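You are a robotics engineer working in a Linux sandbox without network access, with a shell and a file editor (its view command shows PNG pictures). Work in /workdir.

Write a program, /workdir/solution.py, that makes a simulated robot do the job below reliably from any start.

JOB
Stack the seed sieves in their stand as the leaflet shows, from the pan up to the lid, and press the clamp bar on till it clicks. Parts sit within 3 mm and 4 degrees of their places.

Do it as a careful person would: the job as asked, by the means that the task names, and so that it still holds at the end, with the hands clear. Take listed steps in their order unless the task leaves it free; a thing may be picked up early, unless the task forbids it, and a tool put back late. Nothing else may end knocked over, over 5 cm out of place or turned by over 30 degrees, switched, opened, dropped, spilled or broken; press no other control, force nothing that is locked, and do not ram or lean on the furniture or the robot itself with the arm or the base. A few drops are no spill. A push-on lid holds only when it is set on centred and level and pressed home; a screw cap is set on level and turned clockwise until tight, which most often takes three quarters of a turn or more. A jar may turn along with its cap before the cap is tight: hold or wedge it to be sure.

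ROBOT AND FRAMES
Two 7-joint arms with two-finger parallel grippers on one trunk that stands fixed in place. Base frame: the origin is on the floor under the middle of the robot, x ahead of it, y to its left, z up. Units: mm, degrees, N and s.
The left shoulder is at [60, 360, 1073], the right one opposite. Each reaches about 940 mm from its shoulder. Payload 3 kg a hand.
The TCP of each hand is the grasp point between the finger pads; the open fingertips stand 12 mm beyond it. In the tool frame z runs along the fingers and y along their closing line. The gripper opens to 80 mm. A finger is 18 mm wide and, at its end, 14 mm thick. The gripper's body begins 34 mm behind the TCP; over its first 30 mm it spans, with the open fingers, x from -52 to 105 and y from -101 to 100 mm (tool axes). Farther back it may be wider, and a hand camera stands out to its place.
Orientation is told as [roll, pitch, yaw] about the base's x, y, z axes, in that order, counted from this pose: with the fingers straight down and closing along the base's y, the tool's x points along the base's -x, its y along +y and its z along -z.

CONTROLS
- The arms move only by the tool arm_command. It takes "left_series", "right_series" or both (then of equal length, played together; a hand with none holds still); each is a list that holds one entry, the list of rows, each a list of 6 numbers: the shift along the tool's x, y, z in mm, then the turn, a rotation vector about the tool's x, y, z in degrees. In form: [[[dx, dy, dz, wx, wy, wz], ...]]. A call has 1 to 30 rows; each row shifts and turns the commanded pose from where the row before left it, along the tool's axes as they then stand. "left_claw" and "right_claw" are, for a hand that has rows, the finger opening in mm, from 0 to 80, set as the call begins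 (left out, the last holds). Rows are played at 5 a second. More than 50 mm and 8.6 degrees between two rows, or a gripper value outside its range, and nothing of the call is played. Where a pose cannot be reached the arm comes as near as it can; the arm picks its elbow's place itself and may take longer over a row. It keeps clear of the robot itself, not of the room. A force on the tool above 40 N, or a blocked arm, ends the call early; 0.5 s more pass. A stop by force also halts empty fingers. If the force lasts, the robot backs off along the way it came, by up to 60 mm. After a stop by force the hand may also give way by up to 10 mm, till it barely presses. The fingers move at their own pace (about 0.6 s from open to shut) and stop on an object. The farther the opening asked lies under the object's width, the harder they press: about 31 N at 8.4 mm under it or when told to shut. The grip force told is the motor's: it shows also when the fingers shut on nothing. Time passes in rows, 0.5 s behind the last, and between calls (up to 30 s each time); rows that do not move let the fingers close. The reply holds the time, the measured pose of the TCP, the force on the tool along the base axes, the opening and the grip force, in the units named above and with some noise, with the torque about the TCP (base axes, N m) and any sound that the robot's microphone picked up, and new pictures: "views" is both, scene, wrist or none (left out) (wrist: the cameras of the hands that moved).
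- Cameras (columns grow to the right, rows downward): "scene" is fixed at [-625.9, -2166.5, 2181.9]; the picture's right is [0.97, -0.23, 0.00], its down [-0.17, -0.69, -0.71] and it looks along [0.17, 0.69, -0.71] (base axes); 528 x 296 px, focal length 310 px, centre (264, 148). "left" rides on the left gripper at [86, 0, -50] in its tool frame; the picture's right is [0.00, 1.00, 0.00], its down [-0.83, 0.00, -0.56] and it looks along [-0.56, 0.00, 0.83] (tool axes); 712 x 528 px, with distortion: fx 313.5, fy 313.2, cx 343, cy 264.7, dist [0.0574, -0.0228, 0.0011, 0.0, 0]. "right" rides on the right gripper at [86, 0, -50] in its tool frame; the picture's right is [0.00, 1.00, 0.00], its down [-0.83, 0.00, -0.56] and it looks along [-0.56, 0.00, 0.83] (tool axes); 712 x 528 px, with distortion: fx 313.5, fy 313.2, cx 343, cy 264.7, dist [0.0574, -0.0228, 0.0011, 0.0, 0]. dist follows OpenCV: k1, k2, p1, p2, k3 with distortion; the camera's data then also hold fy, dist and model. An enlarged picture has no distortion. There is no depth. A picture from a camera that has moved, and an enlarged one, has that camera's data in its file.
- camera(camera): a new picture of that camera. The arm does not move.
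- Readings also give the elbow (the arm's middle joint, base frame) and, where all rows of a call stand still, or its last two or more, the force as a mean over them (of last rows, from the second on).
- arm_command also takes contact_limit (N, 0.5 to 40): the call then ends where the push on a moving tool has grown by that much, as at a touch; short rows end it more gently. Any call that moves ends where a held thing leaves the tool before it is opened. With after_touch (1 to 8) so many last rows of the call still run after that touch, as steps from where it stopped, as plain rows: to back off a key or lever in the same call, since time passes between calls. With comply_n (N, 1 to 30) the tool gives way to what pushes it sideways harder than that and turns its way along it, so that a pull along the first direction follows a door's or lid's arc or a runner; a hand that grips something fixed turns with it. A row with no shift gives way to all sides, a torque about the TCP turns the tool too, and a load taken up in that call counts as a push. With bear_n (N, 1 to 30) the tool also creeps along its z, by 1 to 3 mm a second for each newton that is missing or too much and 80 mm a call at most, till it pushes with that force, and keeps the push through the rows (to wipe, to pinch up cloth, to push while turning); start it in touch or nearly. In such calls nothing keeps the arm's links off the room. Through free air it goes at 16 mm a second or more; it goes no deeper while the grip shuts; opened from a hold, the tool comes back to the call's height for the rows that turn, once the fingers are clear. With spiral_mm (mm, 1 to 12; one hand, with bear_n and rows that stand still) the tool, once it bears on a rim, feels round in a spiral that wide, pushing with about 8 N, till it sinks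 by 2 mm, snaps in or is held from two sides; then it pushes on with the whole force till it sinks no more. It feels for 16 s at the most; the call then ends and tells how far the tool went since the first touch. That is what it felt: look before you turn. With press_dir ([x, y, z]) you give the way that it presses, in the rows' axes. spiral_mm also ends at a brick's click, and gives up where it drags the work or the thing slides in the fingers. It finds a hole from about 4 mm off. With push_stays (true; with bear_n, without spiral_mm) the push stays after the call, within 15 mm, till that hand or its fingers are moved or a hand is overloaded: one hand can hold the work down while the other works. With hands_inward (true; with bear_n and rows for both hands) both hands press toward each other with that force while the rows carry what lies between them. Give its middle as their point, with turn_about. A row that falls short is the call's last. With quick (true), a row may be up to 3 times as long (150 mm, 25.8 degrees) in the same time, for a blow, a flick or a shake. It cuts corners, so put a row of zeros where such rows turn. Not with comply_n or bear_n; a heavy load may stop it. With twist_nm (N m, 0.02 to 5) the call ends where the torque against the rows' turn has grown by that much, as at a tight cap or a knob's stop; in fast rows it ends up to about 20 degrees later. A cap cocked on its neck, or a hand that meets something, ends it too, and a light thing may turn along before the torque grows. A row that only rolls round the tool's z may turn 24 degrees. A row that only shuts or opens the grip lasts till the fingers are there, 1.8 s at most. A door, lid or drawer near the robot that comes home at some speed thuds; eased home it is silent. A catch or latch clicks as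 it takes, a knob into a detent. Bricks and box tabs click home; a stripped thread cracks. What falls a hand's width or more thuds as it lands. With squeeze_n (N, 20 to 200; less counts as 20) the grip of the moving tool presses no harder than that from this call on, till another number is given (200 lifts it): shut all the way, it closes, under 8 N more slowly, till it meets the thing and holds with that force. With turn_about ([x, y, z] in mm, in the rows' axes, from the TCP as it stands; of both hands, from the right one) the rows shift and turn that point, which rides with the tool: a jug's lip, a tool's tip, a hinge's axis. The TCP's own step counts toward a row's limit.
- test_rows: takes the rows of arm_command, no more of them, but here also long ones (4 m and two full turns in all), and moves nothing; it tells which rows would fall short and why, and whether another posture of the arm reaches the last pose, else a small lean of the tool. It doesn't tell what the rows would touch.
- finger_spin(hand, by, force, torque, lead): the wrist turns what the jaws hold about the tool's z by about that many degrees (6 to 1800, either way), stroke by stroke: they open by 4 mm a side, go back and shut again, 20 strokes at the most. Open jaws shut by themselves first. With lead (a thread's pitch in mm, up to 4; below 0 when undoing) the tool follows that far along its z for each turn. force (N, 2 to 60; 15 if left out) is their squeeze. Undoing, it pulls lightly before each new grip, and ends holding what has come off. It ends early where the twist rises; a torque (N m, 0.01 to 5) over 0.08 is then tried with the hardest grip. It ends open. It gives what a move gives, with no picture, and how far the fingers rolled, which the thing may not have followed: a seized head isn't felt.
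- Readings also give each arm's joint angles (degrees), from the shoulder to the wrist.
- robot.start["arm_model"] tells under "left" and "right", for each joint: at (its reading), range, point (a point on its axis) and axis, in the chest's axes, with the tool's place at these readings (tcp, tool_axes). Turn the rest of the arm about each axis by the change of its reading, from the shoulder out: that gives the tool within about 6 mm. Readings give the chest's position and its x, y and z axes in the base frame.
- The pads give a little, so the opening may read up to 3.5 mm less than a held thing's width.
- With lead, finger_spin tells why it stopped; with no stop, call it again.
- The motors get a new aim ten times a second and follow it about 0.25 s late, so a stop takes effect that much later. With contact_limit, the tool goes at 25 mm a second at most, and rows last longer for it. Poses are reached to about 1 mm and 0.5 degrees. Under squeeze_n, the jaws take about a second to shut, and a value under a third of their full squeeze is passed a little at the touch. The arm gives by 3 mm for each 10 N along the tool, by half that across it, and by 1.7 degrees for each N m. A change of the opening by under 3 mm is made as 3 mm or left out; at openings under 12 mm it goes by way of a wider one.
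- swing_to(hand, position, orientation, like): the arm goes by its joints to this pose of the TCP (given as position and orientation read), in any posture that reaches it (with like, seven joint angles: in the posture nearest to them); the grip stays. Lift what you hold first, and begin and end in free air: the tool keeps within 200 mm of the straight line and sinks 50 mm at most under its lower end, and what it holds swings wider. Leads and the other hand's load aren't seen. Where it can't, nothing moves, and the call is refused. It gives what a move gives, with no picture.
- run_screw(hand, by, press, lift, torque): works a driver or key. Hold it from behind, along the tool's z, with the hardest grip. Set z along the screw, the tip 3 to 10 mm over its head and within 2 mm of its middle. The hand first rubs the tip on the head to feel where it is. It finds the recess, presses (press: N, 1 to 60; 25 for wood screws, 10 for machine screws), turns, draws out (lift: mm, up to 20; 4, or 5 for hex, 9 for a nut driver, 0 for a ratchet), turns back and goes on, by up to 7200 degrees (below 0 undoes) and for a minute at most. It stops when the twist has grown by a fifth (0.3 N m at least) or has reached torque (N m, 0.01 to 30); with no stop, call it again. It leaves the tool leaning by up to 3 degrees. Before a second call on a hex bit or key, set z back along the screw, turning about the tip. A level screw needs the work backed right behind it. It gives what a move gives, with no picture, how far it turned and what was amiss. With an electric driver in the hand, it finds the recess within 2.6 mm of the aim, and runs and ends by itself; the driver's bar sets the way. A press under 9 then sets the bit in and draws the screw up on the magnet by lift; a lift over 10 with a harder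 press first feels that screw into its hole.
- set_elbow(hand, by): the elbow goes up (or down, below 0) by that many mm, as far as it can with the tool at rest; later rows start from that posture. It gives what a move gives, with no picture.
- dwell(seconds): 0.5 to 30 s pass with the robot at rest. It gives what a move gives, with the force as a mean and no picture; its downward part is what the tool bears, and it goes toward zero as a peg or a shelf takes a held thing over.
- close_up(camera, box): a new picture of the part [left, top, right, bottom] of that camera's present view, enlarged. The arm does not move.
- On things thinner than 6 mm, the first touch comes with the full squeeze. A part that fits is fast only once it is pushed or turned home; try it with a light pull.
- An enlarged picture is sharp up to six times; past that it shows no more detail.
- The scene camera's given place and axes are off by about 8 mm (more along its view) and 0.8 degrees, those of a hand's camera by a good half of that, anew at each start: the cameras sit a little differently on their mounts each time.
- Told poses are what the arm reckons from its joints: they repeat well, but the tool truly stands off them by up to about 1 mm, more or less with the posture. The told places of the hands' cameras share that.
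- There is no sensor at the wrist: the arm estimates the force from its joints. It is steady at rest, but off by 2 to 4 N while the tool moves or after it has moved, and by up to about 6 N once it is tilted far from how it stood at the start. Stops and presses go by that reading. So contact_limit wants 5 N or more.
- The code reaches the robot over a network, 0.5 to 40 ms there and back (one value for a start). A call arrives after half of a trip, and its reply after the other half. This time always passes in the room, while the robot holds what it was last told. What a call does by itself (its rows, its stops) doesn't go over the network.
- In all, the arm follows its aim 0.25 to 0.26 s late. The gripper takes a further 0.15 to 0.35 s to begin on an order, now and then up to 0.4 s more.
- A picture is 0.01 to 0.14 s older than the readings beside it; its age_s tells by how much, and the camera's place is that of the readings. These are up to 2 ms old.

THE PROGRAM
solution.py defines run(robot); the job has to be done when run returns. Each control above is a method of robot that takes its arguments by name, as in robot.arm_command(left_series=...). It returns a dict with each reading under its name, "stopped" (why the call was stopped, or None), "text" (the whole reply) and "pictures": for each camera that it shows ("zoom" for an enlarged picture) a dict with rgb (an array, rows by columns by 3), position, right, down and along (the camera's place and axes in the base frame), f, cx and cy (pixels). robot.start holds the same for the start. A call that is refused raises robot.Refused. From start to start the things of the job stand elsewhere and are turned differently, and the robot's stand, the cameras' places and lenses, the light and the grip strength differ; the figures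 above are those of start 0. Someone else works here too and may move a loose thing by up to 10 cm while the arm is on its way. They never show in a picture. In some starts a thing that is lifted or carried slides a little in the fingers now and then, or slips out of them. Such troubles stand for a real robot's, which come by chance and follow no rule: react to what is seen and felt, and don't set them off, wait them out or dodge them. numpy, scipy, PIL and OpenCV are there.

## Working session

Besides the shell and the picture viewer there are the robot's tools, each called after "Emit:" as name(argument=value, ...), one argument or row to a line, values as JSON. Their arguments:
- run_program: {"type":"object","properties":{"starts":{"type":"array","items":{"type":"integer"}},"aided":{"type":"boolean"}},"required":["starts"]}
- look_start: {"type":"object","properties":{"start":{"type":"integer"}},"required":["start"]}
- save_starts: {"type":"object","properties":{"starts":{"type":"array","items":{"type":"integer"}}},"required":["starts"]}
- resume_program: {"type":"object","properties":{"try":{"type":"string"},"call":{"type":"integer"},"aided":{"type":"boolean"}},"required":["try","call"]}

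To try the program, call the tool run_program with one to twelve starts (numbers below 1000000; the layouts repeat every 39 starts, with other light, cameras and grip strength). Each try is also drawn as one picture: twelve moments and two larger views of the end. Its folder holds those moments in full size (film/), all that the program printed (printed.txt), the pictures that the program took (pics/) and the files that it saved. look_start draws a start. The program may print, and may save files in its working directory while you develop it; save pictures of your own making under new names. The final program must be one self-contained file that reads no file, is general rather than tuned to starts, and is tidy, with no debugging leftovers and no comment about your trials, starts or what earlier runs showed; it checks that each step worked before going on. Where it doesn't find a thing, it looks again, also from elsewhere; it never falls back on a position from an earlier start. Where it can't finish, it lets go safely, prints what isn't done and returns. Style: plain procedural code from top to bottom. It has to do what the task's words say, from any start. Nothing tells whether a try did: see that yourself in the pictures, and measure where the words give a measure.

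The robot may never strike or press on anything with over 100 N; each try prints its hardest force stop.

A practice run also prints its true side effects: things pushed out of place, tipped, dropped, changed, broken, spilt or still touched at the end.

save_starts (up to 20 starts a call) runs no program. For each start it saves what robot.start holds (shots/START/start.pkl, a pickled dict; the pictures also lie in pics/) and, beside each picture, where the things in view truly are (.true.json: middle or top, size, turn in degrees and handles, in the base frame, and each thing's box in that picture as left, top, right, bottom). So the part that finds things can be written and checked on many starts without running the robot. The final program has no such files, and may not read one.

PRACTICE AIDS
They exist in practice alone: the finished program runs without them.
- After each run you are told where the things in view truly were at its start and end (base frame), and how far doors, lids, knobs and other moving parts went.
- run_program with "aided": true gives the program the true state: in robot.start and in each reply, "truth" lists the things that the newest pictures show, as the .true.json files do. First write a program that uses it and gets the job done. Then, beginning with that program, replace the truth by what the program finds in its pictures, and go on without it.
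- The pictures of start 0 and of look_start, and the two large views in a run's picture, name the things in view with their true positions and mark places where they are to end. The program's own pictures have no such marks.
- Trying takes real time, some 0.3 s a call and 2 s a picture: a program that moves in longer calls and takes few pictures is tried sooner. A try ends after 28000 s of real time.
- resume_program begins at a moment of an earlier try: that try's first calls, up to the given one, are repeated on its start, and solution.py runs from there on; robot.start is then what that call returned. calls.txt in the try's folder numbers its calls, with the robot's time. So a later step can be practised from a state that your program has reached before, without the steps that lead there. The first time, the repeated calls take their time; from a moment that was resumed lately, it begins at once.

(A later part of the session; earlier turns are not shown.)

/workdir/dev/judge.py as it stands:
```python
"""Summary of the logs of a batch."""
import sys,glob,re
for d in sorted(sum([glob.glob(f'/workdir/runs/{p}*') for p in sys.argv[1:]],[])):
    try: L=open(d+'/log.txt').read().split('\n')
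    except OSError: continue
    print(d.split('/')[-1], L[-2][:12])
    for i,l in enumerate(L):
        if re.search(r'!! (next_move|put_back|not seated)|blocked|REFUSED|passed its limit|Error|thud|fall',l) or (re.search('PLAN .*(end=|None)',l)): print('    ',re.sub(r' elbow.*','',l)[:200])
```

Emit:
run_program(
  starts=[116,117,118,119,120,121,122,123,124,125,128,151],
  aided=true,
)

```text
start 116: the program ran to its end; ended at 1117 s after 340 calls; force stops 0; side effects: none; picture: runs/018_start116/film.png
truly, at the start (base frame, mm): sieve stand middle [749.0, -90.0, 832.0], turned -100.0 degrees; seed pan middle [625.0, -253.0, 753.0], turned 97.0 degrees; blue sieve middle [676.0, 88.0, 753.0], turned -133.0 degrees; green sieve middle [636.0, -353.0, 753.0], turned 136.0 degrees; yellow sieve middle [749.0, 226.0, 753.0], turned 51.0 degrees; orange sieve middle [871.0, -32.0, 753.0], turned -70.0 degrees; red sieve middle [588.0, -78.0, 753.0], turned 3.0 degrees; sieve lid middle [896.0, -234.0, 753.0], turned -101.0 degrees; clamp bar middle [762.0, -312.0, 746.0], turned -57.0 degrees
truly, at the end (base frame, mm): sieve stand middle [749.0, -90.0, 832.0], turned -100.0 degrees; seed pan middle [598.0, -164.0, 754.0], turned 98.0 degrees; blue sieve middle [676.0, 88.0, 753.0], turned -133.0 degrees; green sieve middle [636.0, -353.0, 753.0], turned 136.0 degrees; yellow sieve middle [749.0, 226.0, 753.0], turned 51.0 degrees; orange sieve middle [630.0, 180.0, 754.0], turned -69.0 degrees; red sieve middle [588.0, -78.0, 753.0], turned 3.0 degrees; sieve lid middle [896.0, -234.0, 753.0], turned -101.0 degrees; clamp bar middle [762.0, -312.0, 746.0], turned -57.0 degrees
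pan: it is not where it was
pan: it is not where it was
pan: it is not where it was
pan: it is not where it was
pan: it is not where it was
pan: it is not where it was
pan: it is not where it was
pan: it is not where it was
pan: it is not where it was
pan: it is not where it was
pan: it is not where it was
pan: it is not where it was
pan: it is not where it was
Not in place: pan, blue, green, yellow, orange, red, lid, bar

start 117: the program ran to its end; ended at 544 s after 254 calls; force stops 0; side effects: none; picture: runs/018_start117/film.png
truly, at the start (base frame, mm): sieve stand middle [797.0, -87.0, 832.0], turned -12.0 degrees; seed pan middle [725.0, -237.0, 753.0], turned -8.0 degrees; blue sieve middle [614.0, 112.0, 753.0], turned -47.0 degrees; green sieve middle [727.0, 34.0, 753.0], turned -103.0 degrees; yellow sieve middle [642.0, 202.0, 753.0], turned -9.0 degrees; orange sieve middle [633.0, 7.0, 753.0], turned 81.0 degrees; red sieve middle [630.0, -142.0, 753.0], turned 138.0 degrees; sieve lid middle [678.0, -348.0, 753.0], turned 83.0 degrees; clamp bar middle [844.0, -258.0, 746.0], turned 99.0 degrees
truly, at the end (base frame, mm): sieve stand middle [797.0, -87.0, 832.0], turned -12.0 degrees; seed pan middle [797.0, -87.0, 767.0], turned 0.0 degrees; blue sieve middle [798.0, -86.0, 788.0], turned -11.0 degrees; green sieve middle [798.0, -85.0, 809.0], turned -14.0 degrees; yellow sieve middle [798.0, -85.0, 830.0], turned -15.0 degrees; orange sieve middle [797.0, -86.0, 851.0], turned -13.0 degrees; red sieve middle [798.0, -87.0, 872.0], turned -13.0 degrees; sieve lid middle [797.0, -87.0, 893.0], turned 82.0 degrees; clamp bar middle [797.0, -87.0, 913.0], turned 168.0 degrees
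pan: it is not where it was
The sieves are stacked and the bar has clicked home.

start 118: the program ran to its end; ended at 759 s after 328 calls; force stops 0; side effects: none; picture: runs/018_start118/film.png
truly, at the start (base frame, mm): sieve stand middle [525.0, -7.0, 832.0], turned -180.0 degrees; seed pan middle [496.0, 125.0, 753.0], turned -140.0 degrees; blue sieve middle [675.0, 87.0, 753.0], turned 180.0 degrees; green sieve middle [593.0, 145.0, 753.0], turned -107.0 degrees; yellow sieve middle [859.0, 17.0, 753.0], turned 10.0 degrees; orange sieve middle [756.0, -93.0, 753.0], turned -114.0 degrees; red sieve middle [773.0, 128.0, 753.0], turned 122.0 degrees; sieve lid middle [693.0, 5.0, 753.0], turned -160.0 degrees; clamp bar middle [388.0, 13.0, 746.0], turned -100.0 degrees; leaflet middle [596.0, -312.0, 873.0], turned 172.0 degrees
truly, at the end (base frame, mm): sieve stand middle [525.0, -7.0, 832.0], turned -180.0 degrees; seed pan middle [525.0, -7.0, 767.0], turned -142.0 degrees; blue sieve middle [526.0, -7.0, 788.0], turned 179.0 degrees; green sieve middle [525.0, -9.0, 809.0], turned 179.0 degrees; yellow sieve middle [525.0, -8.0, 830.0], turned -179.0 degrees; orange sieve middle [526.0, -8.0, 851.0], turned -179.0 degrees; red sieve middle [526.0, -8.0, 872.0], turned -179.0 degrees; sieve lid middle [526.0, -7.0, 893.0], turned -141.0 degrees; clamp bar middle [525.0, -7.0, 913.0], turned -179.0 degrees
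blue: it is not where it was
red: it slipped out of the fingers
lid: it slipped out of the fingers
The sieves are stacked and the bar has clicked home.

start 119: the program ran to its end; ended at 592 s after 282 calls; force stops 1, the hardest at 40 N; side effects: none; picture: runs/018_start119/film.png
truly, at the start (base frame, mm): sieve stand middle [581.0, -49.0, 832.0], turned -90.0 degrees; seed pan middle [436.0, -11.0, 753.0], turned 76.0 degrees; blue sieve middle [728.0, -138.0, 753.0], turned -110.0 degrees; green sieve middle [324.0, 83.0, 753.0], turned -47.0 degrees; yellow sieve middle [724.0, -41.0, 753.0], turned -83.0 degrees; orange sieve middle [708.0, 114.0, 753.0], turned -57.0 degrees; red sieve middle [850.0, 106.0, 753.0], turned 60.0 degrees; sieve lid middle [474.0, 109.0, 753.0], turned -33.0 degrees; clamp bar middle [348.0, -114.0, 746.0], turned -2.0 degrees; leaflet middle [496.0, -302.0, 873.0], turned 176.0 degrees
truly, at the end (base frame, mm): sieve stand middle [581.0, -49.0, 832.0], turned -90.0 degrees; seed pan middle [582.0, -49.0, 767.0], turned 68.0 degrees; blue sieve middle [583.0, -50.0, 788.0], turned -91.0 degrees; green sieve middle [582.0, -50.0, 809.0], turned -91.0 degrees; yellow sieve middle [582.0, -50.0, 830.0], turned -92.0 degrees; orange sieve middle [582.0, -49.0, 851.0], turned -91.0 degrees; red sieve middle [582.0, -49.0, 872.0], turned -88.0 degrees; sieve lid middle [582.0, -50.0, 893.0], turned -33.0 degrees; clamp bar middle [581.0, -49.0, 913.0], turned -90.0 degrees
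bar: something is in the arm's way
The sieves are stacked and the bar has clicked home.

start 120: the program ran to its end; ended at 1242 s after 592 calls; force stops 0; side effects: none; picture: runs/018_start120/film.png
truly, at the start (base frame, mm): sieve stand middle [306.0, -7.0, 832.0], turned -87.0 degrees; seed pan middle [562.0, -119.0, 753.0], turned -1.0 degrees; blue sieve middle [704.0, 137.0, 753.0], turned 90.0 degrees; green sieve middle [347.0, 137.0, 753.0], turned -60.0 degrees; yellow sieve middle [857.0, 55.0, 753.0], turned 75.0 degrees; orange sieve middle [668.0, -82.0, 753.0], turned 84.0 degrees; red sieve middle [452.0, -7.0, 753.0], turned 129.0 degrees; sieve lid middle [584.0, 102.0, 753.0], turned 104.0 degrees; clamp bar middle [423.0, -148.0, 746.0], turned 19.0 degrees; leaflet middle [526.0, -322.0, 873.0], turned 175.0 degrees
truly, at the end (base frame, mm): sieve stand middle [306.0, -7.0, 832.0], turned -87.0 degrees; seed pan middle [307.0, -7.0, 767.0], turned 3.0 degrees; blue sieve middle [308.0, -7.0, 788.0], turned -76.0 degrees; green sieve middle [347.0, 137.0, 753.0], turned -60.0 degrees; yellow sieve middle [857.0, 55.0, 753.0], turned 75.0 degrees; orange sieve middle [668.0, -82.0, 753.0], turned 84.0 degrees; red sieve middle [452.0, -7.0, 753.0], turned 129.0 degrees; sieve lid middle [584.0, 102.0, 753.0], turned 104.0 degrees; clamp bar middle [423.0, -148.0, 746.0], turned 19.0 degrees
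pan: it is not where it was
blue: the hand has no room to seat it
blue: the hand has no room to seat it
blue: the hand has no room to seat it
blue: the hand has no room to seat it
blue: the hand has no room to seat it
blue: the hand has no room to seat it
blue: the hand has no room to seat it
blue: the hand has no room to seat it
blue: the hand has no room to seat it
blue: the hand has no room to seat it
blue: the hand has no room to seat it
blue: the hand has no room to seat it
blue: the hand has no room to seat it
Not in place: blue, green, yellow, orange, red, lid, bar

start 121: the program ran to its end; ended at 584 s after 274 calls; force stops 0; side effects: none; picture: runs/018_start121/film.png
truly, at the start (base frame, mm): sieve stand middle [610.0, -65.0, 832.0], turned 175.0 degrees; seed pan middle [445.0, -30.0, 753.0], turned -98.0 degrees; blue sieve middle [548.0, -176.0, 753.0], turned -153.0 degrees; green sieve middle [652.0, -197.0, 753.0], turned 108.0 degrees; yellow sieve middle [787.0, -29.0, 753.0], turned 61.0 degrees; orange sieve middle [798.0, -134.0, 753.0], turned -89.0 degrees; red sieve middle [799.0, 73.0, 753.0], turned 68.0 degrees; sieve lid middle [526.0, 39.0, 753.0], turned -177.0 degrees; clamp bar middle [399.0, -114.0, 746.0], turned -20.0 degrees; leaflet middle [577.0, -381.0, 873.0], turned 171.0 degrees
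truly, at the end (base frame, mm): sieve stand middle [610.0, -65.0, 832.0], turned 175.0 degrees; seed pan middle [611.0, -65.0, 767.0], turned -108.0 degrees; blue sieve middle [611.0, -64.0, 788.0], turned -5.0 degrees; green sieve middle [611.0, -64.0, 809.0], turned -5.0 degrees; yellow sieve middle [610.0, -65.0, 830.0], turned -4.0 degrees; orange sieve middle [611.0, -65.0, 851.0], turned -6.0 degrees; red sieve middle [610.0, -65.0, 872.0], turned -4.0 degrees; sieve lid middle [611.0, -65.0, 893.0], turned -177.0 degrees; clamp bar middle [610.0, -65.0, 913.0], turned -5.0 degrees
pan: it is not where it was
orange: it slipped out of the fingers
The sieves are stacked and the bar has clicked home.

start 122: the program ran to its end; ended at 783 s after 340 calls; force stops 0; side effects: none; picture: runs/018_start122/film.png
truly, at the start (base frame, mm): sieve stand middle [505.0, 19.0, 832.0], turned 175.0 degrees; seed pan middle [344.0, -53.0, 753.0], turned 23.0 degrees; blue sieve middle [782.0, 108.0, 753.0], turned -69.0 degrees; green sieve middle [491.0, -135.0, 753.0], turned -147.0 degrees; yellow sieve middle [880.0, -89.0, 753.0], turned -97.0 degrees; orange sieve middle [584.0, 130.0, 753.0], turned -70.0 degrees; red sieve middle [668.0, 28.0, 753.0], turned -150.0 degrees; clamp bar middle [651.0, -141.0, 746.0], turned 16.0 degrees; leaflet middle [632.0, -311.0, 873.0], turned -174.0 degrees
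truly, at the end (base frame, mm): sieve stand middle [505.0, 19.0, 832.0], turned 175.0 degrees; seed pan middle [506.0, 19.0, 767.0], turned 17.0 degrees; blue sieve middle [506.0, 19.0, 788.0], turned -4.0 degrees; green sieve middle [507.0, 20.0, 809.0], turned -6.0 degrees; yellow sieve middle [506.0, 21.0, 830.0], turned -4.0 degrees; orange sieve middle [506.0, 20.0, 851.0], turned -6.0 degrees; red sieve middle [505.0, 19.0, 872.0], turned -3.0 degrees; sieve lid middle [506.0, 19.0, 893.0], turned 106.0 degrees; clamp bar middle [505.0, 19.0, 913.0], turned -5.0 degrees
lid: it slipped out of the fingers
bar: it slipped out of the fingers
The sieves are stacked and the bar has clicked home.

start 123: the program ran to its end; ended at 540 s after 254 calls; force stops 0; side effects: none; picture: runs/018_start123/film.png
truly, at the start (base frame, mm): sieve stand middle [607.0, 44.0, 832.0], turned -6.0 degrees; seed pan middle [651.0, 171.0, 753.0], turned -15.0 degrees; blue sieve middle [417.0, 108.0, 753.0], turned -115.0 degrees; green sieve middle [310.0, 2.0, 753.0], turned -72.0 degrees; yellow sieve middle [845.0, -142.0, 753.0], turned 82.0 degrees; orange sieve middle [475.0, -49.0, 753.0], turned 173.0 degrees; red sieve middle [744.0, -32.0, 753.0], turned -165.0 degrees; sieve lid middle [775.0, 97.0, 753.0], turned 95.0 degrees; clamp bar middle [331.0, -132.0, 746.0], turned 51.0 degrees; leaflet middle [566.0, -334.0, 873.0], turned -173.0 degrees
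truly, at the end (base frame, mm): sieve stand middle [607.0, 44.0, 832.0], turned -6.0 degrees; seed pan middle [608.0, 45.0, 767.0], turned -15.0 degrees; blue sieve middle [607.0, 45.0, 788.0], turned -5.0 degrees; green sieve middle [608.0, 45.0, 809.0], turned -7.0 degrees; yellow sieve middle [608.0, 45.0, 830.0], turned -7.0 degrees; orange sieve middle [607.0, 45.0, 851.0], turned -7.0 degrees; red sieve middle [607.0, 44.0, 872.0], turned -4.0 degrees; sieve lid middle [607.0, 44.0, 893.0], turned 94.0 degrees; clamp bar middle [607.0, 44.0, 913.0], turned -6.0 degrees
blue: it is not where it was
The sieves are stacked and the bar has clicked home.

start 124: the program ran to its end; ended at 532 s after 244 calls; force stops 0; side effects: none; picture: runs/018_start124/film.png
truly, at the start (base frame, mm): sieve stand middle [441.0, 77.0, 832.0], turned -78.0 degrees; seed pan middle [304.0, 10.0, 753.0], turned 31.0 degrees; blue sieve middle [630.0, 148.0, 753.0], turned 62.0 degrees; green sieve middle [365.0, -105.0, 753.0], turned 84.0 degrees; yellow sieve middle [833.0, -49.0, 753.0], turned 58.0 degrees; orange sieve middle [663.0, -100.0, 753.0], turned -135.0 degrees; red sieve middle [762.0, 48.0, 753.0], turned 92.0 degrees; sieve lid middle [485.0, -115.0, 753.0], turned 39.0 degrees; clamp bar middle [564.0, 10.0, 746.0], turned -96.0 degrees; leaflet middle [638.0, -297.0, 873.0], turned 177.0 degrees
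truly, at the end (base frame, mm): sieve stand middle [441.0, 77.0, 832.0], turned -78.0 degrees; seed pan middle [441.0, 78.0, 767.0], turned 31.0 degrees; blue sieve middle [441.0, 77.0, 788.0], turned -76.0 degrees; green sieve middle [441.0, 77.0, 809.0], turned -76.0 degrees; yellow sieve middle [441.0, 78.0, 830.0], turned -78.0 degrees; orange sieve middle [441.0, 79.0, 851.0], turned -76.0 degrees; red sieve middle [442.0, 78.0, 872.0], turned -77.0 degrees; sieve lid middle [441.0, 78.0, 893.0], turned 39.0 degrees; clamp bar middle [441.0, 77.0, 913.0], turned -78.0 degrees
bar: it is not where it was
The sieves are stacked and the bar has clicked home.

start 125: the program ran to its end; ended at 608 s after 268 calls; force stops 0; side effects: none; picture: runs/018_start125/film.png
truly, at the start (base frame, mm): sieve stand middle [588.0, -59.0, 832.0], turned -174.0 degrees; seed pan middle [400.0, -62.0, 753.0], turned 64.0 degrees; blue sieve middle [531.0, 73.0, 753.0], turned -49.0 degrees; green sieve middle [343.0, 85.0, 753.0], turned -11.0 degrees; yellow sieve middle [888.0, -175.0, 753.0], turned 124.0 degrees; orange sieve middle [730.0, 2.0, 753.0], turned -98.0 degrees; red sieve middle [744.0, -118.0, 753.0], turned 60.0 degrees; sieve lid middle [790.0, 84.0, 753.0], turned 95.0 degrees; clamp bar middle [477.0, -178.0, 746.0], turned 26.0 degrees; leaflet middle [566.0, -350.0, 873.0], turned -179.0 degrees
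truly, at the end (base frame, mm): sieve stand middle [588.0, -59.0, 832.0], turned -174.0 degrees; seed pan middle [588.0, -59.0, 767.0], turned 68.0 degrees; blue sieve middle [588.0, -59.0, 788.0], turned -175.0 degrees; green sieve middle [588.0, -59.0, 809.0], turned -172.0 degrees; yellow sieve middle [588.0, -59.0, 830.0], turned -175.0 degrees; orange sieve middle [588.0, -58.0, 851.0], turned -172.0 degrees; red sieve middle [588.0, -59.0, 872.0], turned -172.0 degrees; sieve lid middle [588.0, -59.0, 893.0], turned 98.0 degrees; clamp bar middle [588.0, -59.0, 913.0], turned 6.0 degrees
red: it slipped out of the fingers
The sieves are stacked and the bar has clicked home.

start 128: the program ran to its end; ended at 870 s after 328 calls; force stops 0; side effects: none; picture: runs/018_start128/film.png
truly, at the start (base frame, mm): sieve stand middle [489.0, -91.0, 832.0], turned 2.0 degrees; seed pan middle [494.0, 37.0, 753.0], turned 20.0 degrees; blue sieve middle [659.0, -62.0, 753.0], turned 26.0 degrees; green sieve middle [333.0, -152.0, 753.0], turned 178.0 degrees; yellow sieve middle [874.0, -45.0, 753.0], turned -90.0 degrees; orange sieve middle [687.0, -179.0, 753.0], turned 161.0 degrees; red sieve middle [651.0, 34.0, 753.0], turned 97.0 degrees; sieve lid middle [380.0, 93.0, 753.0], turned 58.0 degrees; clamp bar middle [509.0, -194.0, 746.0], turned -165.0 degrees; leaflet middle [481.0, -347.0, 873.0], turned 178.0 degrees
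truly, at the end (base frame, mm): sieve stand middle [489.0, -91.0, 832.0], turned 2.0 degrees; seed pan middle [489.0, -91.0, 767.0], turned 20.0 degrees; blue sieve middle [490.0, -91.0, 788.0], turned -179.0 degrees; green sieve middle [489.0, -92.0, 809.0], turned -177.0 degrees; yellow sieve middle [490.0, -93.0, 830.0], turned -177.0 degrees; orange sieve middle [491.0, -92.0, 851.0], turned -177.0 degrees; red sieve middle [490.0, -92.0, 872.0], turned -179.0 degrees; sieve lid middle [489.0, -92.0, 893.0], turned 61.0 degrees; clamp bar middle [489.0, -91.0, 913.0], turned -178.0 degrees
orange: it is not where it was
bar: it slipped out of the fingers
The sieves are stacked and the bar has clicked home.

start 151: the program ran to its end; ended at 584 s after 268 calls; force stops 0; side effects: none; picture: runs/018_start151/film.png
truly, at the start (base frame, mm): sieve stand middle [572.0, -69.0, 832.0], turned -93.0 degrees; seed pan middle [378.0, 12.0, 753.0], turned -32.0 degrees; blue sieve middle [698.0, -101.0, 753.0], turned -75.0 degrees; green sieve middle [460.0, 115.0, 753.0], turned 24.0 degrees; yellow sieve middle [898.0, -63.0, 753.0], turned -64.0 degrees; orange sieve middle [719.0, 10.0, 753.0], turned -177.0 degrees; red sieve middle [701.0, 103.0, 753.0], turned -70.0 degrees; sieve lid middle [585.0, 124.0, 753.0], turned -33.0 degrees; clamp bar middle [401.0, -137.0, 746.0], turned -170.0 degrees; leaflet middle [612.0, -322.0, 873.0], turned 178.0 degrees
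truly, at the end (base frame, mm): sieve stand middle [572.0, -69.0, 832.0], turned -93.0 degrees; seed pan middle [573.0, -69.0, 767.0], turned -31.0 degrees; blue sieve middle [573.0, -69.0, 788.0], turned -91.0 degrees; green sieve middle [574.0, -68.0, 809.0], turned -95.0 degrees; yellow sieve middle [574.0, -68.0, 830.0], turned -90.0 degrees; orange sieve middle [575.0, -68.0, 851.0], turned -91.0 degrees; red sieve middle [575.0, -68.0, 872.0], turned -91.0 degrees; sieve lid middle [574.0, -68.0, 893.0], turned -33.0 degrees; clamp bar middle [572.0, -69.0, 913.0], turned -93.0 degrees
red: it slipped out of the fingers
The sieves are stacked and the bar has clicked home.
```

```bash
cd /workdir; python3 dev/judge.py 018 | awk '{k=substr($0,12,50)} c[k]++<3' | cut -c1-220; sed -n 1,200p runs/018_start116/log.txt | grep -n -A22 -m2 "PLAN pan" | cut -c1-230
```

```text
018_start116 1117.2 END
       94.3 !! next_move it is not where it was
      172.6 !! next_move it is not where it was
      254.0 !! next_move it is not where it was
018_start117  544.3 END
      434.5 PLAN bar {hand=right yaw=144.01 pitch=24.00 point=[873.9 -245.3 758.1] end=[856.1 -248.1 758.1]} 2.41
      452.6 PLAN bar {hand=right yaw=144.02 pitch=24.00 point=[873.4 -245.0 758.1] end=[855.6 -247.8 758.1]} 2.10
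018_start118  759.3 END
      442.9 !! next_move it slipped out of the fingers
      596.5       #253 l 12  -> [689.4 121.3 1039.6] [-0.2 0.1 -0.1] F [0.1 -3.8 0.5] w 0.00 stopped in row 12 (left hand): the held thing left the tool; the commanded pose is now the thud
      599.4 !! next_move it slipped out of the fingers
018_start119  591.8 END
      177.3 !! not seated green {centre=[583.7 -51.9 794.9] yaw=None label=186.00 sharpness=0.37}
      402.9 PLAN bar {hand=left yaw=133.29 pitch=0.00 point=[445.9 -113.8 755.5] end=[427.9 -113.3 755.5]} 2.34
      423.1 PLAN bar {hand=left yaw=133.19 pitch=0.00 point=[445.9 -114.3 755.5] end=[427.9 -113.8 755.5]} 2.45
      460.4       #231 swing r -> [283.5 -108.4 1043.9] [0.0 30.1 178.0] J (57 -46 1 168 -35 47 -98) w 80.10 stopped (right hand): the arm was blocked (forearm on something outside); the commanded po 
      474.4 !! next_move something is in the arm's way
      580.6       #278 l 28 {contact_limit=32.00} -> [581.1 -49.1 920.1] [0.1 -0.3 -89.7] F [2.9 1.2 2.0] w 21.60 stopped in row 24 (left hand): the force on the tool passed its limit at 40 N (the reading 
018_start120 1242.3 END
      177.5 !! not seated blue {centre=[307.9 -7.6 775.0] yaw=None label=194.00 sharpness=0.96}
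      186.9 !! next_move the hand has no room to seat it
      269.1 !! not seated blue {centre=[307.7 -9.2 774.4] yaw=None label=195.00 sharpness=0.27}
      275.9 !! next_move the hand has no room to seat it
      357.0 !! not seated blue {centre=[307.6 -9.0 774.4] yaw=None label=195.00 sharpness=0.27}
      363.2 !! next_move the hand has no room to seat it
      441.8 !! not seated blue {centre=[307.5 -8.6 774.6] yaw=None label=194.00 sharpness=0.28}
      528.3 !! not seated blue {centre=[307.7 -7.6 774.6] yaw=None label=195.00 sharpness=0.28}
      616.5 !! not seated blue {centre=[307.3 -7.4 774.6] yaw=None label=194.00 sharpness=0.27}
      703.3 !! not seated blue {centre=[307.7 -7.8 774.5] yaw=None label=195.00 sharpness=0.27}
      791.4 !! not seated blue {centre=[308.0 -7.4 774.3] yaw=None label=195.00 sharpness=0.28}
      875.7 !! not seated blue {centre=[308.2 -7.3 774.6] yaw=None label=195.00 sharpness=0.30}
      958.1 !! not seated blue {centre=[308.1 -7.0 774.4] yaw=None label=195.00 sharpness=0.28}
     1047.1 !! not seated blue {centre=[308.4 -7.2 774.3] yaw=None label=195.00 sharpness=0.27}
     1137.7 !! not seated blue {centre=[308.0 -6.9 774.4] yaw=None label=195.00 sharpness=0.28}
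     1224.8 !! not seated blue {centre=[307.5 -6.9 773.9] yaw=None label=195.00 sharpness=0.28}
018_start121  584.3 END
      395.1       #169 swing r -> [434.7 63.6 1041.0] [0.3 0.3 109.4] J (48 5 1 117 0 59 -60) w 23.60 stopped (right hand): the held thing left the tool; the commanded pose is now the measured thud
      396.6 !! next_move it slipped out of the fingers
018_start122  782.5 END
      557.5 PLAN bar {hand=right yaw=285.92 pitch=0.00 point=[666.0 -165.9 755.5] end=[658.3 -139.0 755.5]} 1.69
      580.1 PLAN bar {hand=right yaw=285.90 pitch=0.00 point=[666.1 -165.6 755.5] end=[658.5 -138.7 755.5]} 1.94
018_start123  539.6 END
018_start124  531.9 END
      394.9 PLAN bar {hand=right yaw=84.15 pitch=0.00 point=[553.8 -81.1 755.5] end=[555.7 -63.2 755.5]} 2.09
018_start125  608.2 END
      336.9       #150 r 12  -> [739.9 -118.2 963.6] [0.1 10.2 -167.7] F [-0.2 0.4 0.2] w 44.50 stopped in row 9 (right hand): the held thing left the tool; the commanded pose is now the thud
018_start128  869.8 END
      522.3 PLAN bar {hand=right yaw=290.40 pitch=0.00 point=[412.5 -206.5 755.5] end=[439.5 -199.0 755.5]} 66.35
      567.3 PLAN bar {hand=right yaw=290.45 pitch=0.00 point=[412.1 -206.0 755.5] end=[439.1 -198.5 755.5]} 70.96
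      751.6       #273 l 12  -> [360.6 60.6 952.5] [0.0 0.0 14.5] F [-0.5 -1.1 -0.3] w 0.00 stopped in row 9 (left hand): the held thing left the tool; the commanded pose is now the  thud
018_start151  583.8 END
      238.0 REFUSED swing_to it found no way there; nothing moved
      345.0 !! not seated orange {centre=[573.3 -68.1 837.9] yaw=None label=181.00 sharpness=0.93}
```

```bash
cd /workdir && grep -B28 -m1 "line_up\|no room" runs/018_start120/log.txt | cut -c1-230; grep -B8 -A6 "arm's way" runs/018_start119/log.txt | cut -c1-250
```

```text
 171.3    held {name=blue centre=[-0.2 -0.2 23.4] label=135.00 sharpness=2.22 seen=True} err[0.5 -0.1 0.9] true yaw -75.0 tilt 0
 171.3    fit base [307.1 -7.3 739.7] moved [0.8 0.2 -0.3] yaw 92.84 tilt [0.0 -0.0] q 0.92 err[1.1 -0.3 -0.3] true yaw -87.0 tilt 0
 171.3    aim [307.1 -7.3 775.0] err[1.1 -0.3 35.0] true yaw -87.0 tilt 0 consensus err[0.3 -0.4 0.0] true yaw -87.0 tilt 0
 171.3       #72 l 1 {contact_limit=9.00} -> [306.3 -7.0 808.9] [0.1 0.8 47.9] F [0.6 2.2 -1.0] w 57.10   elbow (46 166 1336)
 172.4       #73 l 1 {contact_limit=9.00} -> [307.5 -6.8 808.5] [0.1 0.8 47.3] F [0.6 1.3 -2.0] w 57.10   elbow (46 166 1335)
 173.1       #74 l 10 {contact_limit=6.00} -> [307.4 -7.7 799.9] [-0.3 1.0 47.3] F [0.2 0.2 -0.2] w 57.10 stopped in row 8 (left hand): the force on the tool changed by as much as was asked; the c  elbow (47 159 1330)
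 175.3 touch_down left 1.53
 175.3       #75 l 1 {left_claw=72.00} -> [307.4 -7.7 799.9] [-0.3 0.9 47.4] F [-0.1 0.3 -1.1] w 71.90   elbow (47 159 1330)
 176.4       #76 l 3  -> [307.3 -7.5 866.5] [0.0 0.8 47.4] F [0.3 1.2 -2.3] w 71.90   elbow (47 221 1368)
 177.5       #77 picture left
 177.5    fit blue [307.9 -7.6 775.0] moved [1.6 -0.2 0.0] yaw 92.64 tilt [0.2 0.3] q 0.89 err[0.9 0.4 0.0] true yaw -76.0 tilt 0
 177.5    label 194.00 sharp 0.960 this (194.00 0.96)
 177.5 !! not seated blue {centre=[307.9 -7.6 775.0] yaw=None label=194.00 sharpness=0.96}
 177.5       #78 l 1 {contact_limit=9.00} -> [308.0 -7.3 823.1] [0.1 0.8 47.4] F [0.6 0.9 -1.4] w 71.90   elbow (44 178 1344)
 182.3       #79 l 1 {contact_limit=9.00} -> [307.9 -7.7 799.7] [0.1 0.7 47.4] F [-0.1 0.4 0.1] w 71.90   elbow (46 157 1329)
 183.8       #80 l 1 {left_claw=0.00} -> [307.9 -7.6 799.6] [0.1 0.8 47.4] F [0.1 0.7 0.1] w 57.10   elbow (46 157 1329)
 185.6    label 147.00 sharp 0.240 this (147.00 0.24)
 185.6       #81 l 1 {contact_limit=9.00} -> [306.4 -7.5 817.0] [0.0 0.8 47.4] F [-0.6 2.4 -1.5] w 57.10   elbow (47 175 1341)
 186.9       #82 picture left
 186.9    fit blue [306.5 -8.0 793.8] moved [0.1 -0.5 1.3] yaw 47.40 tilt [-0.3 -0.2] q 0.86 err[1.5 -0.0 0.8] true yaw -76.0 tilt 0
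 186.9    fit blue [305.9 -6.7 788.4] moved [-0.5 0.8 0.0] yaw 47.40 tilt [-0.8 -0.7] q 0.08 err[0.9 1.3 -4.6] true yaw -76.0 tilt 0
 186.9    fit blue [306.0 -7.4 784.2] moved [-0.3 0.2 -0.2] yaw 47.40 tilt [0.1 0.2] q 0.07 err[1.0 0.6 -8.8] true yaw -76.0 tilt 0
 186.9    fit blue [306.1 -8.5 778.2] moved [-0.2 -0.9 -2.2] yaw 47.40 tilt [0.2 0.4] q 0.17 err[1.1 -0.5 -14.8] true yaw -76.0 tilt 0
 186.9    fit blue [306.4 -8.0 793.8] moved [-0.0 -0.6 -2.6] yaw 47.40 tilt [-0.3 -0.1] q 0.86 err[1.4 -0.0 0.8] true yaw -76.0 tilt 0
 186.9    label 146.00 sharp 7.637 this (146.00 7.40)
 186.9    held {name=blue centre=[0.0 -0.4 23.2] label=146.00 sharpness=7.64 seen=True} err[1.5 -0.0 0.8] true yaw -76.0 tilt 0
 186.9    fit base [307.3 -7.1 739.6] moved [1.0 0.4 -0.4] yaw 92.83 tilt [0.0 -0.0] q 0.94 err[1.3 -0.1 -0.4] true yaw -87.0 tilt 0
 186.9    aim [307.3 -7.1 775.0] err[1.3 -0.1 35.0] true yaw -87.0 tilt 0 consensus err[0.3 -0.4 0.0] true yaw -87.0 tilt 0
 186.9 !! next_move the hand has no room to seat it
 457.5       #229 swing r -> [740.3 -79.2 1089.9] [0.2 21.8 -169.9] J (22 22 1 92 -8 45 -162) w 80.10   elbow (240 -285 1335)
 460.4       #230 picture right
 460.4 survey 11.04 {left=[2.7 -2.8 6.6 -0.2 0.3 -0.1] right=[-3.1 0.5 -6.1 -0.1 -0.1 -0.2]}
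 460.4     bar {centre=[338.0 -114.1 740.0] yaw=-1.95} err[0.0 -1.1 0.0] true yaw -2.0 tilt 0
 460.4     stand {centre=[580.9 -50.9 740.0] yaw=90.00} err[-0.1 -1.9 0.0] true yaw -90.0 tilt 0
 460.4     leaflet {centre=[498.0 -303.0 740.0] yaw=175.50} err[2.0 -1.0 0.0] true yaw 176.0 tilt 0
 460.4 PLAN bar {merit=20.67 hand=right yaw=178.05 pitch=30.00 point=[278.0 -112.1 757.0] put=178.05 spot=[390.0 60.0 740.0]} 0.25
 460.4       #231 swing r -> [283.5 -108.4 1043.9] [0.0 30.1 178.0] J (57 -46 1 168 -35 47 -98) w 80.10 stopped (right hand): the arm was blocked (forearm on something outside); the commanded po  elbow (-34 -502 1352)
 474.4 !! next_move something is in the arm's way
 474.4       #232 swing r -> [420.3 -100.1 1130.3] [0.1 21.9 10.0] J (31 -7 1 116 8 92 21) w 80.10   elbow (95 -337 1397)
 477.9       #233 picture right
 477.9       #234 swing r -> [600.1 -170.5 1100.1] [0.0 11.9 100.0] J (26 5 -3 108 -12 70 -73) w 80.10   elbow (159 -317 1381)
 480.9       #235 picture right
 480.9       #236 swing r -> [740.4 -79.3 1089.7] [0.0 22.0 -170.0] J (23 22 1 92 -7 44 -162) w 80.10   elbow (240 -284 1335)
 483.9       #237 picture right
```

```bash
cd /workdir && grep -B14 -m1 "!! inspect" runs/018_start116/log.txt | cut -c1-230; grep "fit pan\|PLAN pan" runs/018_start116/log.txt | cut -c1-200 | head -12; grep "picture" runs/018_start116/log.txt | head -20 | tr '\n' ' '; ls runs/018_start119/film | head -20
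```

```text
  67.4       #21 picture right
  67.4    fit orange [872.4 -31.3 738.3] moved [1.4 1.1 -1.7] yaw -0.00 tilt [-0.0 -0.0] q 0.98 err[1.4 0.7 -1.7] true yaw -70.0 tilt 0
  67.4    fit orange [872.1 -31.7 739.1] moved [-0.3 -0.4 0.8] yaw -0.00 tilt [-0.0 -0.0] q 0.98 err[1.1 0.3 -0.9] true yaw -70.0 tilt 0
  67.4    label 200.00 sharp 2.383 this (200.00 2.27)
  67.4 inspect orange {centre=[872.1 -31.7 740.0] yaw=None label=200.00 sharpness=2.38} [-1.2 4.1 -5.8 0.0 -0.1 -0.3]
  67.4 PLAN orange {merit=22.29 hand=right yaw=32.00 pitch=-30.00 point=[861.9 -38.1 767.0] put=32.00 spot=[630.0 180.0 740.0]} 11.04
  67.4       #22 r 9  -> [862.9 -38.3 1039.4] [-0.1 -24.8 32.1] F [1.6 -2.0 -1.4] w 72.10   elbow (337 -219 1174)
  81.2       #23 swing r -> [840.8 -46.7 1040.2] [0.1 -30.0 31.9] J (44 49 -36 67 44 45 -31) w 72.10   elbow (297 -198 1229)
  82.5       #24 r 4  -> [862.0 -37.0 985.5] [0.0 -29.9 31.9] F [0.0 -2.9 -1.3] w 72.10   elbow (322 -199 1183)
  83.8       #25 r 5 {contact_limit=9.00} -> [862.7 -38.8 791.2] [0.0 -29.9 32.0] F [-0.6 -1.9 0.4] w 72.10   elbow (347 -203 1071)
  92.1       #26 r 1  -> [862.5 -38.0 792.1] [0.0 -29.9 31.9] F [1.4 -3.8 -0.4] w 72.10   elbow (346 -203 1072)
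  92.8       #27 r 1 {contact_limit=9.00} -> [861.2 -37.9 767.1] [-0.2 -30.4 32.0] F [-0.5 -1.9 -0.8] w 72.10   elbow (348 -207 1051)
  94.3       #28 picture right
  94.3    fit orange [873.9 -32.5 740.1] moved [1.9 -0.8 0.1] yaw 0.00 tilt [-0.0 0.0] q 0.50 err[2.9 -0.5 0.1] true yaw -70.0 tilt 0
  94.3 !! inspect it is not where it was
1072.7 PLAN pan {merit=13.39 hand=right yaw=290.00 pitch=0.00 point=[625.0 -254.2 764.0] put=292.57} 0.26
1088.4    fit pan [626.0 -254.5 739.2] moved [1.0 -0.3 -0.8] yaw 0.00 tilt [0.0 -0.0] q 0.98 err[1.0 -1.5 -0.8] true yaw 97.0 tilt 0
1088.4    fit pan [626.0 -254.5 739.2] moved [-0.0 -0.0 0.0] yaw 0.00 tilt [0.0 -0.0] q 0.98 err[1.0 -1.5 -0.8] true yaw 97.0 tilt 0
1088.4 PLAN pan {merit=13.39 hand=right yaw=110.00 pitch=0.00 point=[626.0 -254.5 764.0] put=112.57} 0.27
1105.9    fit pan [625.0 -252.4 739.1] moved [-0.9 2.1 -0.9] yaw 0.00 tilt [-0.0 0.0] q 0.97 err[0.0 0.6 -0.9] true yaw 97.0 tilt 0
1105.9    fit pan [625.0 -252.4 739.1] moved [0.0 -0.0 0.0] yaw -0.00 tilt [-0.0 0.0] q 0.97 err[0.0 0.6 -0.9] true yaw 97.0 tilt 0
1105.9 PLAN pan {merit=13.39 hand=right yaw=110.00 pitch=0.00 point=[625.0 -252.4 764.0] put=112.57} 0.28
1111.8    fit pan [620.6 -252.0 742.1] moved [-4.4 0.5 2.1] yaw 0.00 tilt [0.0 0.0] q 0.03 err[22.6 -88.0 2.1] true yaw 98.0 tilt 0
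   6.6       #5 picture left    9.6       #7 picture left   12.5       #9 picture left   18.3       #12 picture right   21.3       #14 picture right   24.3       #16 picture right   67.4       #21 picture right   94.3       #28 picture right  100.5       #32 picture right  103.5       #34 picture right  106.4       #36 picture right  112.2       #39 picture left  115.2       #41 picture left  118.1       #43 picture left  161.2       #49 picture right  172.6       #52 picture right  179.0       #56 picture right  182.0       #58 picture right  184.9       #60 picture right  190.7       #63 picture left 00_0s.png
01_24s.png
02_65s.png
03_98s.png
04_123s.png
05_158s.png
06_188s.png
07_239s.png
08_304s.png
09_381s.png
10_474s.png
11_592s.png
```

View /workdir/runs/018_start119/film/10_474s.png

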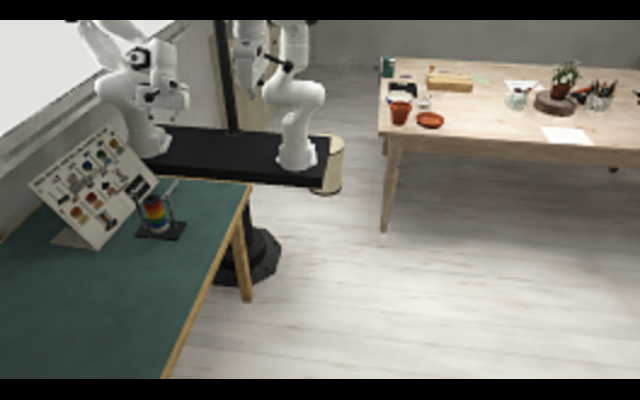

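```bash
cd /workdir && grep -n "^231\|^ *231" runs/018_start119/calls.txt | cut -c1-600; grep -h "swing" runs/01[4-8]_start*/log.txt | grep -o "J ([^)]*)" | tr -d 'J()' | awk '{print $4}' | sort -n | tail -12 | tr '\n' ' '; grep -h "swing" runs/01[4-8]_start*/log.txt | awk '{ for(i=1;i<=NF;i++) if($i=="J"){ if($(i+4)>150) print } }' | cut -c1-200
```

```text
231:231 474.4 s swing_to
154 155 155 155 157 157 158 159 160 160 163 168  242.0       #105 swing r -> [329.8 -120.2 1039.4] [-0.2 0.1 164.1] J (47 -32 -6 154 -3 57 -120) w 71.60   elbow (1 -436 1385)
 380.8       #192 swing r -> [341.3 -136.4 1041.0] [-0.1 0.1 172.0] J (39 -32 -1 154 -1 57 -133) w 44.50   elbow (-14 -423 1385)
 510.9       #261 swing r -> [338.3 -128.5 1040.4] [0.1 -0.2 18.4] J (36 -31 3 154 2 57 20) w 79.80   elbow (-19 -412 1386)
 480.6       #208 swing l -> [316.4 85.6 1039.9] [-0.1 35.2 -160.3] J (35 -34 24 159 -29 47 -85) w 56.60   elbow (-55 399 1376)
 502.1       #215 swing l -> [329.6 89.9 1039.3] [-0.1 -0.2 -175.9] J (48 -27 -3 151 -2 56 -130) w 72.50   elbow (16 416 1392)
 130.0       #64 swing l -> [327.1 86.4 1040.3] [0.1 -0.2 -148.1] J (50 -27 -4 151 -2 56 -101) w 72.00   elbow (18 418 1392)
 450.6       #210 swing r -> [357.7 -166.7 1040.3] [0.1 0.2 170.0] J (38 -33 -5 155 -3 58 -134) w 72.10   elbow (-16 -429 1383)
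 518.9       #238 swing l -> [301.0 88.7 1040.2] [0.0 0.2 -177.8] J (53 -31 -5 154 -3 57 -127) w 21.90   elbow (10 439 1386)
 506.5       #245 swing r -> [384.7 -210.1 1040.2] [-0.2 0.1 173.2] J (26 -32 -1 155 0 57 -148) w 45.10   elbow (-29 -404 1384)
  25.0       #17 swing r -> [332.4 -126.5 1039.6] [0.1 0.1 20.1] J (37 -32 4 155 2 57 18) w 80.10   elbow (-21 -414 1385)
 460.4       #231 swing r -> [283.5 -108.4 1043.9] [0.0 30.1 178.0] J (57 -46 1 168 -35 47 -98) w 80.10 stopped (right hand): the arm was blocked (forearm on something outside); the commanded po  elbo
 528.2       #255 swing l -> [330.0 62.0 1039.8] [-0.1 29.8 178.0] J (53 -31 0 160 -38 38 -101) w 21.80   elbow (4 433 1386)
 466.0       #195 swing r -> [330.1 -145.6 1040.0] [-0.1 -0.1 129.9] J (38 -35 0 157 0 58 -91) w 71.60   elbow (-29 -431 1379)
 742.7       #319 swing r -> [360.1 -120.0 1040.0] [-0.1 0.0 -163.3] J (39 -27 -1 151 0 56 -158) w 44.70   elbow (7 -404 1392)
 437.5       #202 swing l -> [330.0 119.4 1040.2] [0.0 9.8 84.0] J (37 -34 2 158 12 52 115) w 18.00   elbow (-31 424 1380)
 459.2       #210 swing l -> [329.8 120.0 1040.2] [0.1 0.2 0.1] J (42 -31 0 154 0 57 42) w 45.00   elbow (-10 422 1386)
 210.4       #90 swing r -> [293.3 -62.1 1040.3] [0.1 15.1 -160.0] J (54 -35 0 160 -13 43 -137) w 57.20   elbow (-5 -451 1380)
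 232.3       #97 swing r -> [299.7 -60.3 1039.6] [0.0 0.1 98.1] J (50 -27 1 151 0 56 -47) w 72.20   elbow (15 -412 1392)
 208.1       #78 swing r -> [334.0 -151.5 1040.1] [0.0 -0.1 -38.9] J (36 -35 1 157 1 58 76) w 72.20   elbow (-33 -426 1379)
 287.3       #107 swing r -> [288.2 -34.0 1040.0] [0.3 29.7 -159.8] J (57 -34 1 163 -35 32 -115) w 57.20   elbow (1 -449 1382)
 554.5       #224 swing r -> [412.4 -206.9 1039.6] [0.0 0.2 -69.6] J (23 -27 0 151 0 56 93) w 44.60   elbow (-3 -387 1392)
```

```bash
cd /workdir && awk '$1<172' runs/018_start120/log.txt | grep "label\|picture\|PLAN" | tail -22 | cut -c1-200; grep "aim\|SEATED\|touch_down\|held {\|not seated" runs/018_start151/log.txt | cut -c1-200 | sed 's/true yaw.*consensus//' | head -70
```

```text
  77.9 PLAN pan {merit=13.40 hand=left yaw=240.00 pitch=0.00 point=[564.3 -42.9 764.0] put=239.64} 0.24
 104.5       #40 picture left
 104.5 PLAN pan {merit=13.40 hand=left yaw=240.00 pitch=0.00 point=[564.1 -43.0 764.0] put=239.64} 0.32
 108.7       #43 picture left
 116.7       #48 picture left
 125.2       #50 picture left
 131.4       #56 picture left
 131.4 PLAN blue {merit=7.93 hand=left yaw=225.00 pitch=0.00 point=[704.4 137.2 764.0] put=407.64} 0.08
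 148.6       #61 picture left
 148.6    label 359.00 sharp 0.806 this (359.00 0.81)
 148.6 inspect blue {centre=[704.0 137.2 740.0] yaw=None label=359.00 sharpness=0.81} [5.0 -2.8 0.7 -0.2 0.3 -0.0]
 148.6 PLAN blue {merit=7.93 hand=left yaw=584.00 pitch=0.00 point=[704.0 137.2 764.0] put=407.64} 0.08
 152.6       #64 picture left
 152.6    label 359.00 sharp 6.857 this (359.00 6.05)
 152.6 inspect blue {centre=[704.0 137.6 740.0] yaw=None label=359.00 sharpness=6.86} [5.0 -2.8 0.7 -0.2 0.3 -0.0]
 154.2    label 135.00 sharp 1.714 this (135.00 1.71)
 163.8       #69 picture left
 163.8    label 135.00 sharp 7.702 this (135.00 5.99)
 163.8    held {name=blue centre=[-0.5 -0.8 23.3] label=135.00 sharpness=7.70 seen=True} err[1.1 0.2 0.6] true yaw -86.0 tilt 0
 171.3       #71 picture left
 171.3    label 135.00 sharp 2.224 this (146.00 7.50)
 171.3    held {name=blue centre=[-0.2 -0.2 23.4] label=135.00 sharpness=2.22 seen=True} err[0.5 -0.1 0.9] true yaw -75.0 tilt 0
  71.5    held {name=pan centre=[0.2 0.3 23.8] seen=True} err[-1.4 0.2 0.7] true yaw -31.0 tilt 0
  79.8    held {name=pan centre=[0.4 0.4 24.0] seen=True} err[-1.4 -0.1 0.4] true yaw -31.0 tilt 0
  79.8    aim [571.1 -68.5 754.0] err[-0.9 0.5 14.0]  err[-0.1 0.3 0.0] true yaw -93.0 tilt 0
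  83.5 touch_down left 0.32
  85.7 SEATED pan {centre=[570.0 -67.5 752.8] yaw=None}
 122.4    held {name=blue centre=[1.1 -0.3 23.5] label=125.00 sharpness=3.85 seen=True} err[0.1 -0.4 0.9] true yaw -92.0 tilt 0
 129.9    held {name=blue centre=[1.2 -0.0 23.7] label=125.00 sharpness=6.46 seen=True} err[-1.1 0.1 0.5] true yaw -92.0 tilt 0
 129.9    aim [571.9 -68.7 775.0] err[-0.1 0.3 35.0]  err[0.2 0.3 0.0] true yaw -93.0 tilt 0
 135.8 touch_down left 0.75
 138.1 SEATED blue {centre=[572.1 -68.2 774.5] yaw=None label=178.00 sharpness=0.54}
 173.5    held {name=green centre=[0.7 0.3 23.0] label=231.00 sharpness=5.48 seen=True} err[-0.5 0.8 0.9] true yaw -95.0 tilt 0
 180.3    held {name=green centre=[0.6 -0.3 23.0] label=231.00 sharpness=9.69 seen=True} err[-1.2 0.6 1.4] true yaw -95.0 tilt 1
 180.3    aim [571.9 -68.7 796.0] err[-0.1 0.3 56.0]  err[0.1 0.4 0.0] true yaw -93.0 tilt 0
 184.6 touch_down left 0.78
 186.9 SEATED green {centre=[573.0 -69.8 795.4] yaw=None label=177.00 sharpness=0.69}
 256.9 touch_down left -0.30
 296.4    held {name=yellow centre=[1.2 -0.1 23.4] label=141.00 sharpness=7.73 seen=True} err[-1.4 0.3 1.1] true yaw -90.0 tilt 0
 302.4    held {name=yellow centre=[1.3 -0.3 23.5] label=141.00 sharpness=13.77 seen=True} err[-1.1 0.1 0.8] true yaw -90.0 tilt 0
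 302.4    aim [572.8 -68.7 817.0] err[0.8 0.3 77.0]  err[0.1 0.3 0.0] true yaw -93.0 tilt 0
 306.0 touch_down left 0.63
 308.3 SEATED yellow {centre=[573.9 -69.0 816.6] yaw=None label=178.00 sharpness=0.91}
 334.1    held {name=orange centre=[0.8 -0.3 24.1] label=141.00 sharpness=7.64 seen=True} err[-0.8 0.1 0.7] true yaw -91.0 tilt 0
 339.1    held {name=orange centre=[0.8 -0.2 24.0] label=141.00 sharpness=13.53 seen=True} err[-0.5 -0.5 0.2] true yaw -91.0 tilt 0
 339.1    aim [573.2 -68.5 838.0] err[1.2 0.5 98.0]  err[0.1 0.3 0.0] true yaw -93.0 tilt 0
 342.7 touch_down left 0.64
 345.0 !! not seated orange {centre=[573.3 -68.1 837.9] yaw=None label=181.00 sharpness=0.93}
 351.8    held {name=orange centre=[0.1 0.2 24.6] label=145.00 sharpness=6.28 seen=True} err[-1.4 0.1 3.4] true yaw -87.0 tilt 0
 351.8    aim [572.6 -68.2 838.0] err[0.6 0.8 98.0]  err[0.1 0.3 0.0] true yaw -93.0 tilt 0
 357.2 touch_down left 3.51
 358.4    held {name=orange centre=[-0.1 -0.1 27.2] label=145.00 sharpness=11.87 seen=True} err[-1.4 -0.5 0.9] true yaw -91.0 tilt 1
 358.4    aim [573.1 -68.1 838.0] err[1.1 0.9 98.0]  err[0.1 0.3 0.0] true yaw -93.0 tilt 0
 359.3    held {name=orange centre=[-0.1 -0.2 27.4] label=145.00 sharpness=17.41 seen=True} err[-0.5 -0.1 0.4] true yaw -91.0 tilt 0
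 359.3    aim [573.2 -68.1 838.0] err[1.2 0.9 98.0]  err[0.1 0.3 0.0] true yaw -93.0 tilt 0
 362.1 touch_down left 0.39
 364.5 SEATED orange {centre=[574.9 -67.1 837.7] yaw=None label=177.00 sharpness=0.83}
 447.3    held {name=red centre=[1.1 0.3 23.2] label=148.00 sharpness=5.96 seen=True} err[-0.5 0.1 0.8] true yaw -84.0 tilt 0
 451.6    held {name=red centre=[1.5 0.4 22.8] label=148.00 sharpness=12.34 seen=True} err[-0.5 0.2 0.7] true yaw -84.0 tilt 0
 451.6    aim [574.7 -67.3 859.0] err[2.7 1.7 119.0]  err[0.8 0.1 0.0] true yaw -93.0 tilt 0
 454.2    held {name=red centre=[1.1 0.2 23.0] label=148.00 sharpness=18.68 seen=True} err[-0.6 -0.2 0.6] true yaw -91.0 tilt 0
 454.2    aim [573.8 -68.0 859.0] err[1.8 1.0 119.0]  err[0.8 0.1 0.0] true yaw -93.0 tilt 0
 460.1 touch_down left 0.80
 462.3 SEATED red {centre=[574.8 -67.9 858.3] yaw=None label=177.00 sharpness=0.74}
 489.3    held {name=lid centre=[-0.4 0.2 25.7] seen=True} err[0.3 0.5 -0.7] true yaw -33.0 tilt 0
 492.6    held {name=lid centre=[-0.6 -0.1 25.6] seen=True} err[0.4 0.7 -0.1] true yaw -33.0 tilt 0
 492.6    aim [574.3 -68.0 880.0] err[2.3 1.0 140.0]  err[0.9 0.2 0.0] true yaw -93.0 tilt 0
 496.3 touch_down left -0.34
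 498.5 SEATED lid {centre=[574.3 -68.2 879.8] yaw=None}
 538.5 touch_down left -0.10
 565.1    held {name=bar centre=[0.2 -0.4 15.3] seen=True} err[-0.4 0.0 0.5] true yaw -92.0 tilt 0
 567.3    held {name=bar centre=[-0.1 -0.4 15.5] seen=True} err[-0.6 -0.4 0.6] true yaw -92.0 tilt 0
 567.3    aim [572.2 -69.1 907.0] err[0.2 -0.1 167.0]  err[0.7 -0.0 0.0] true yaw -93.0 tilt 0
 572.0 touch_down left -2.68
```

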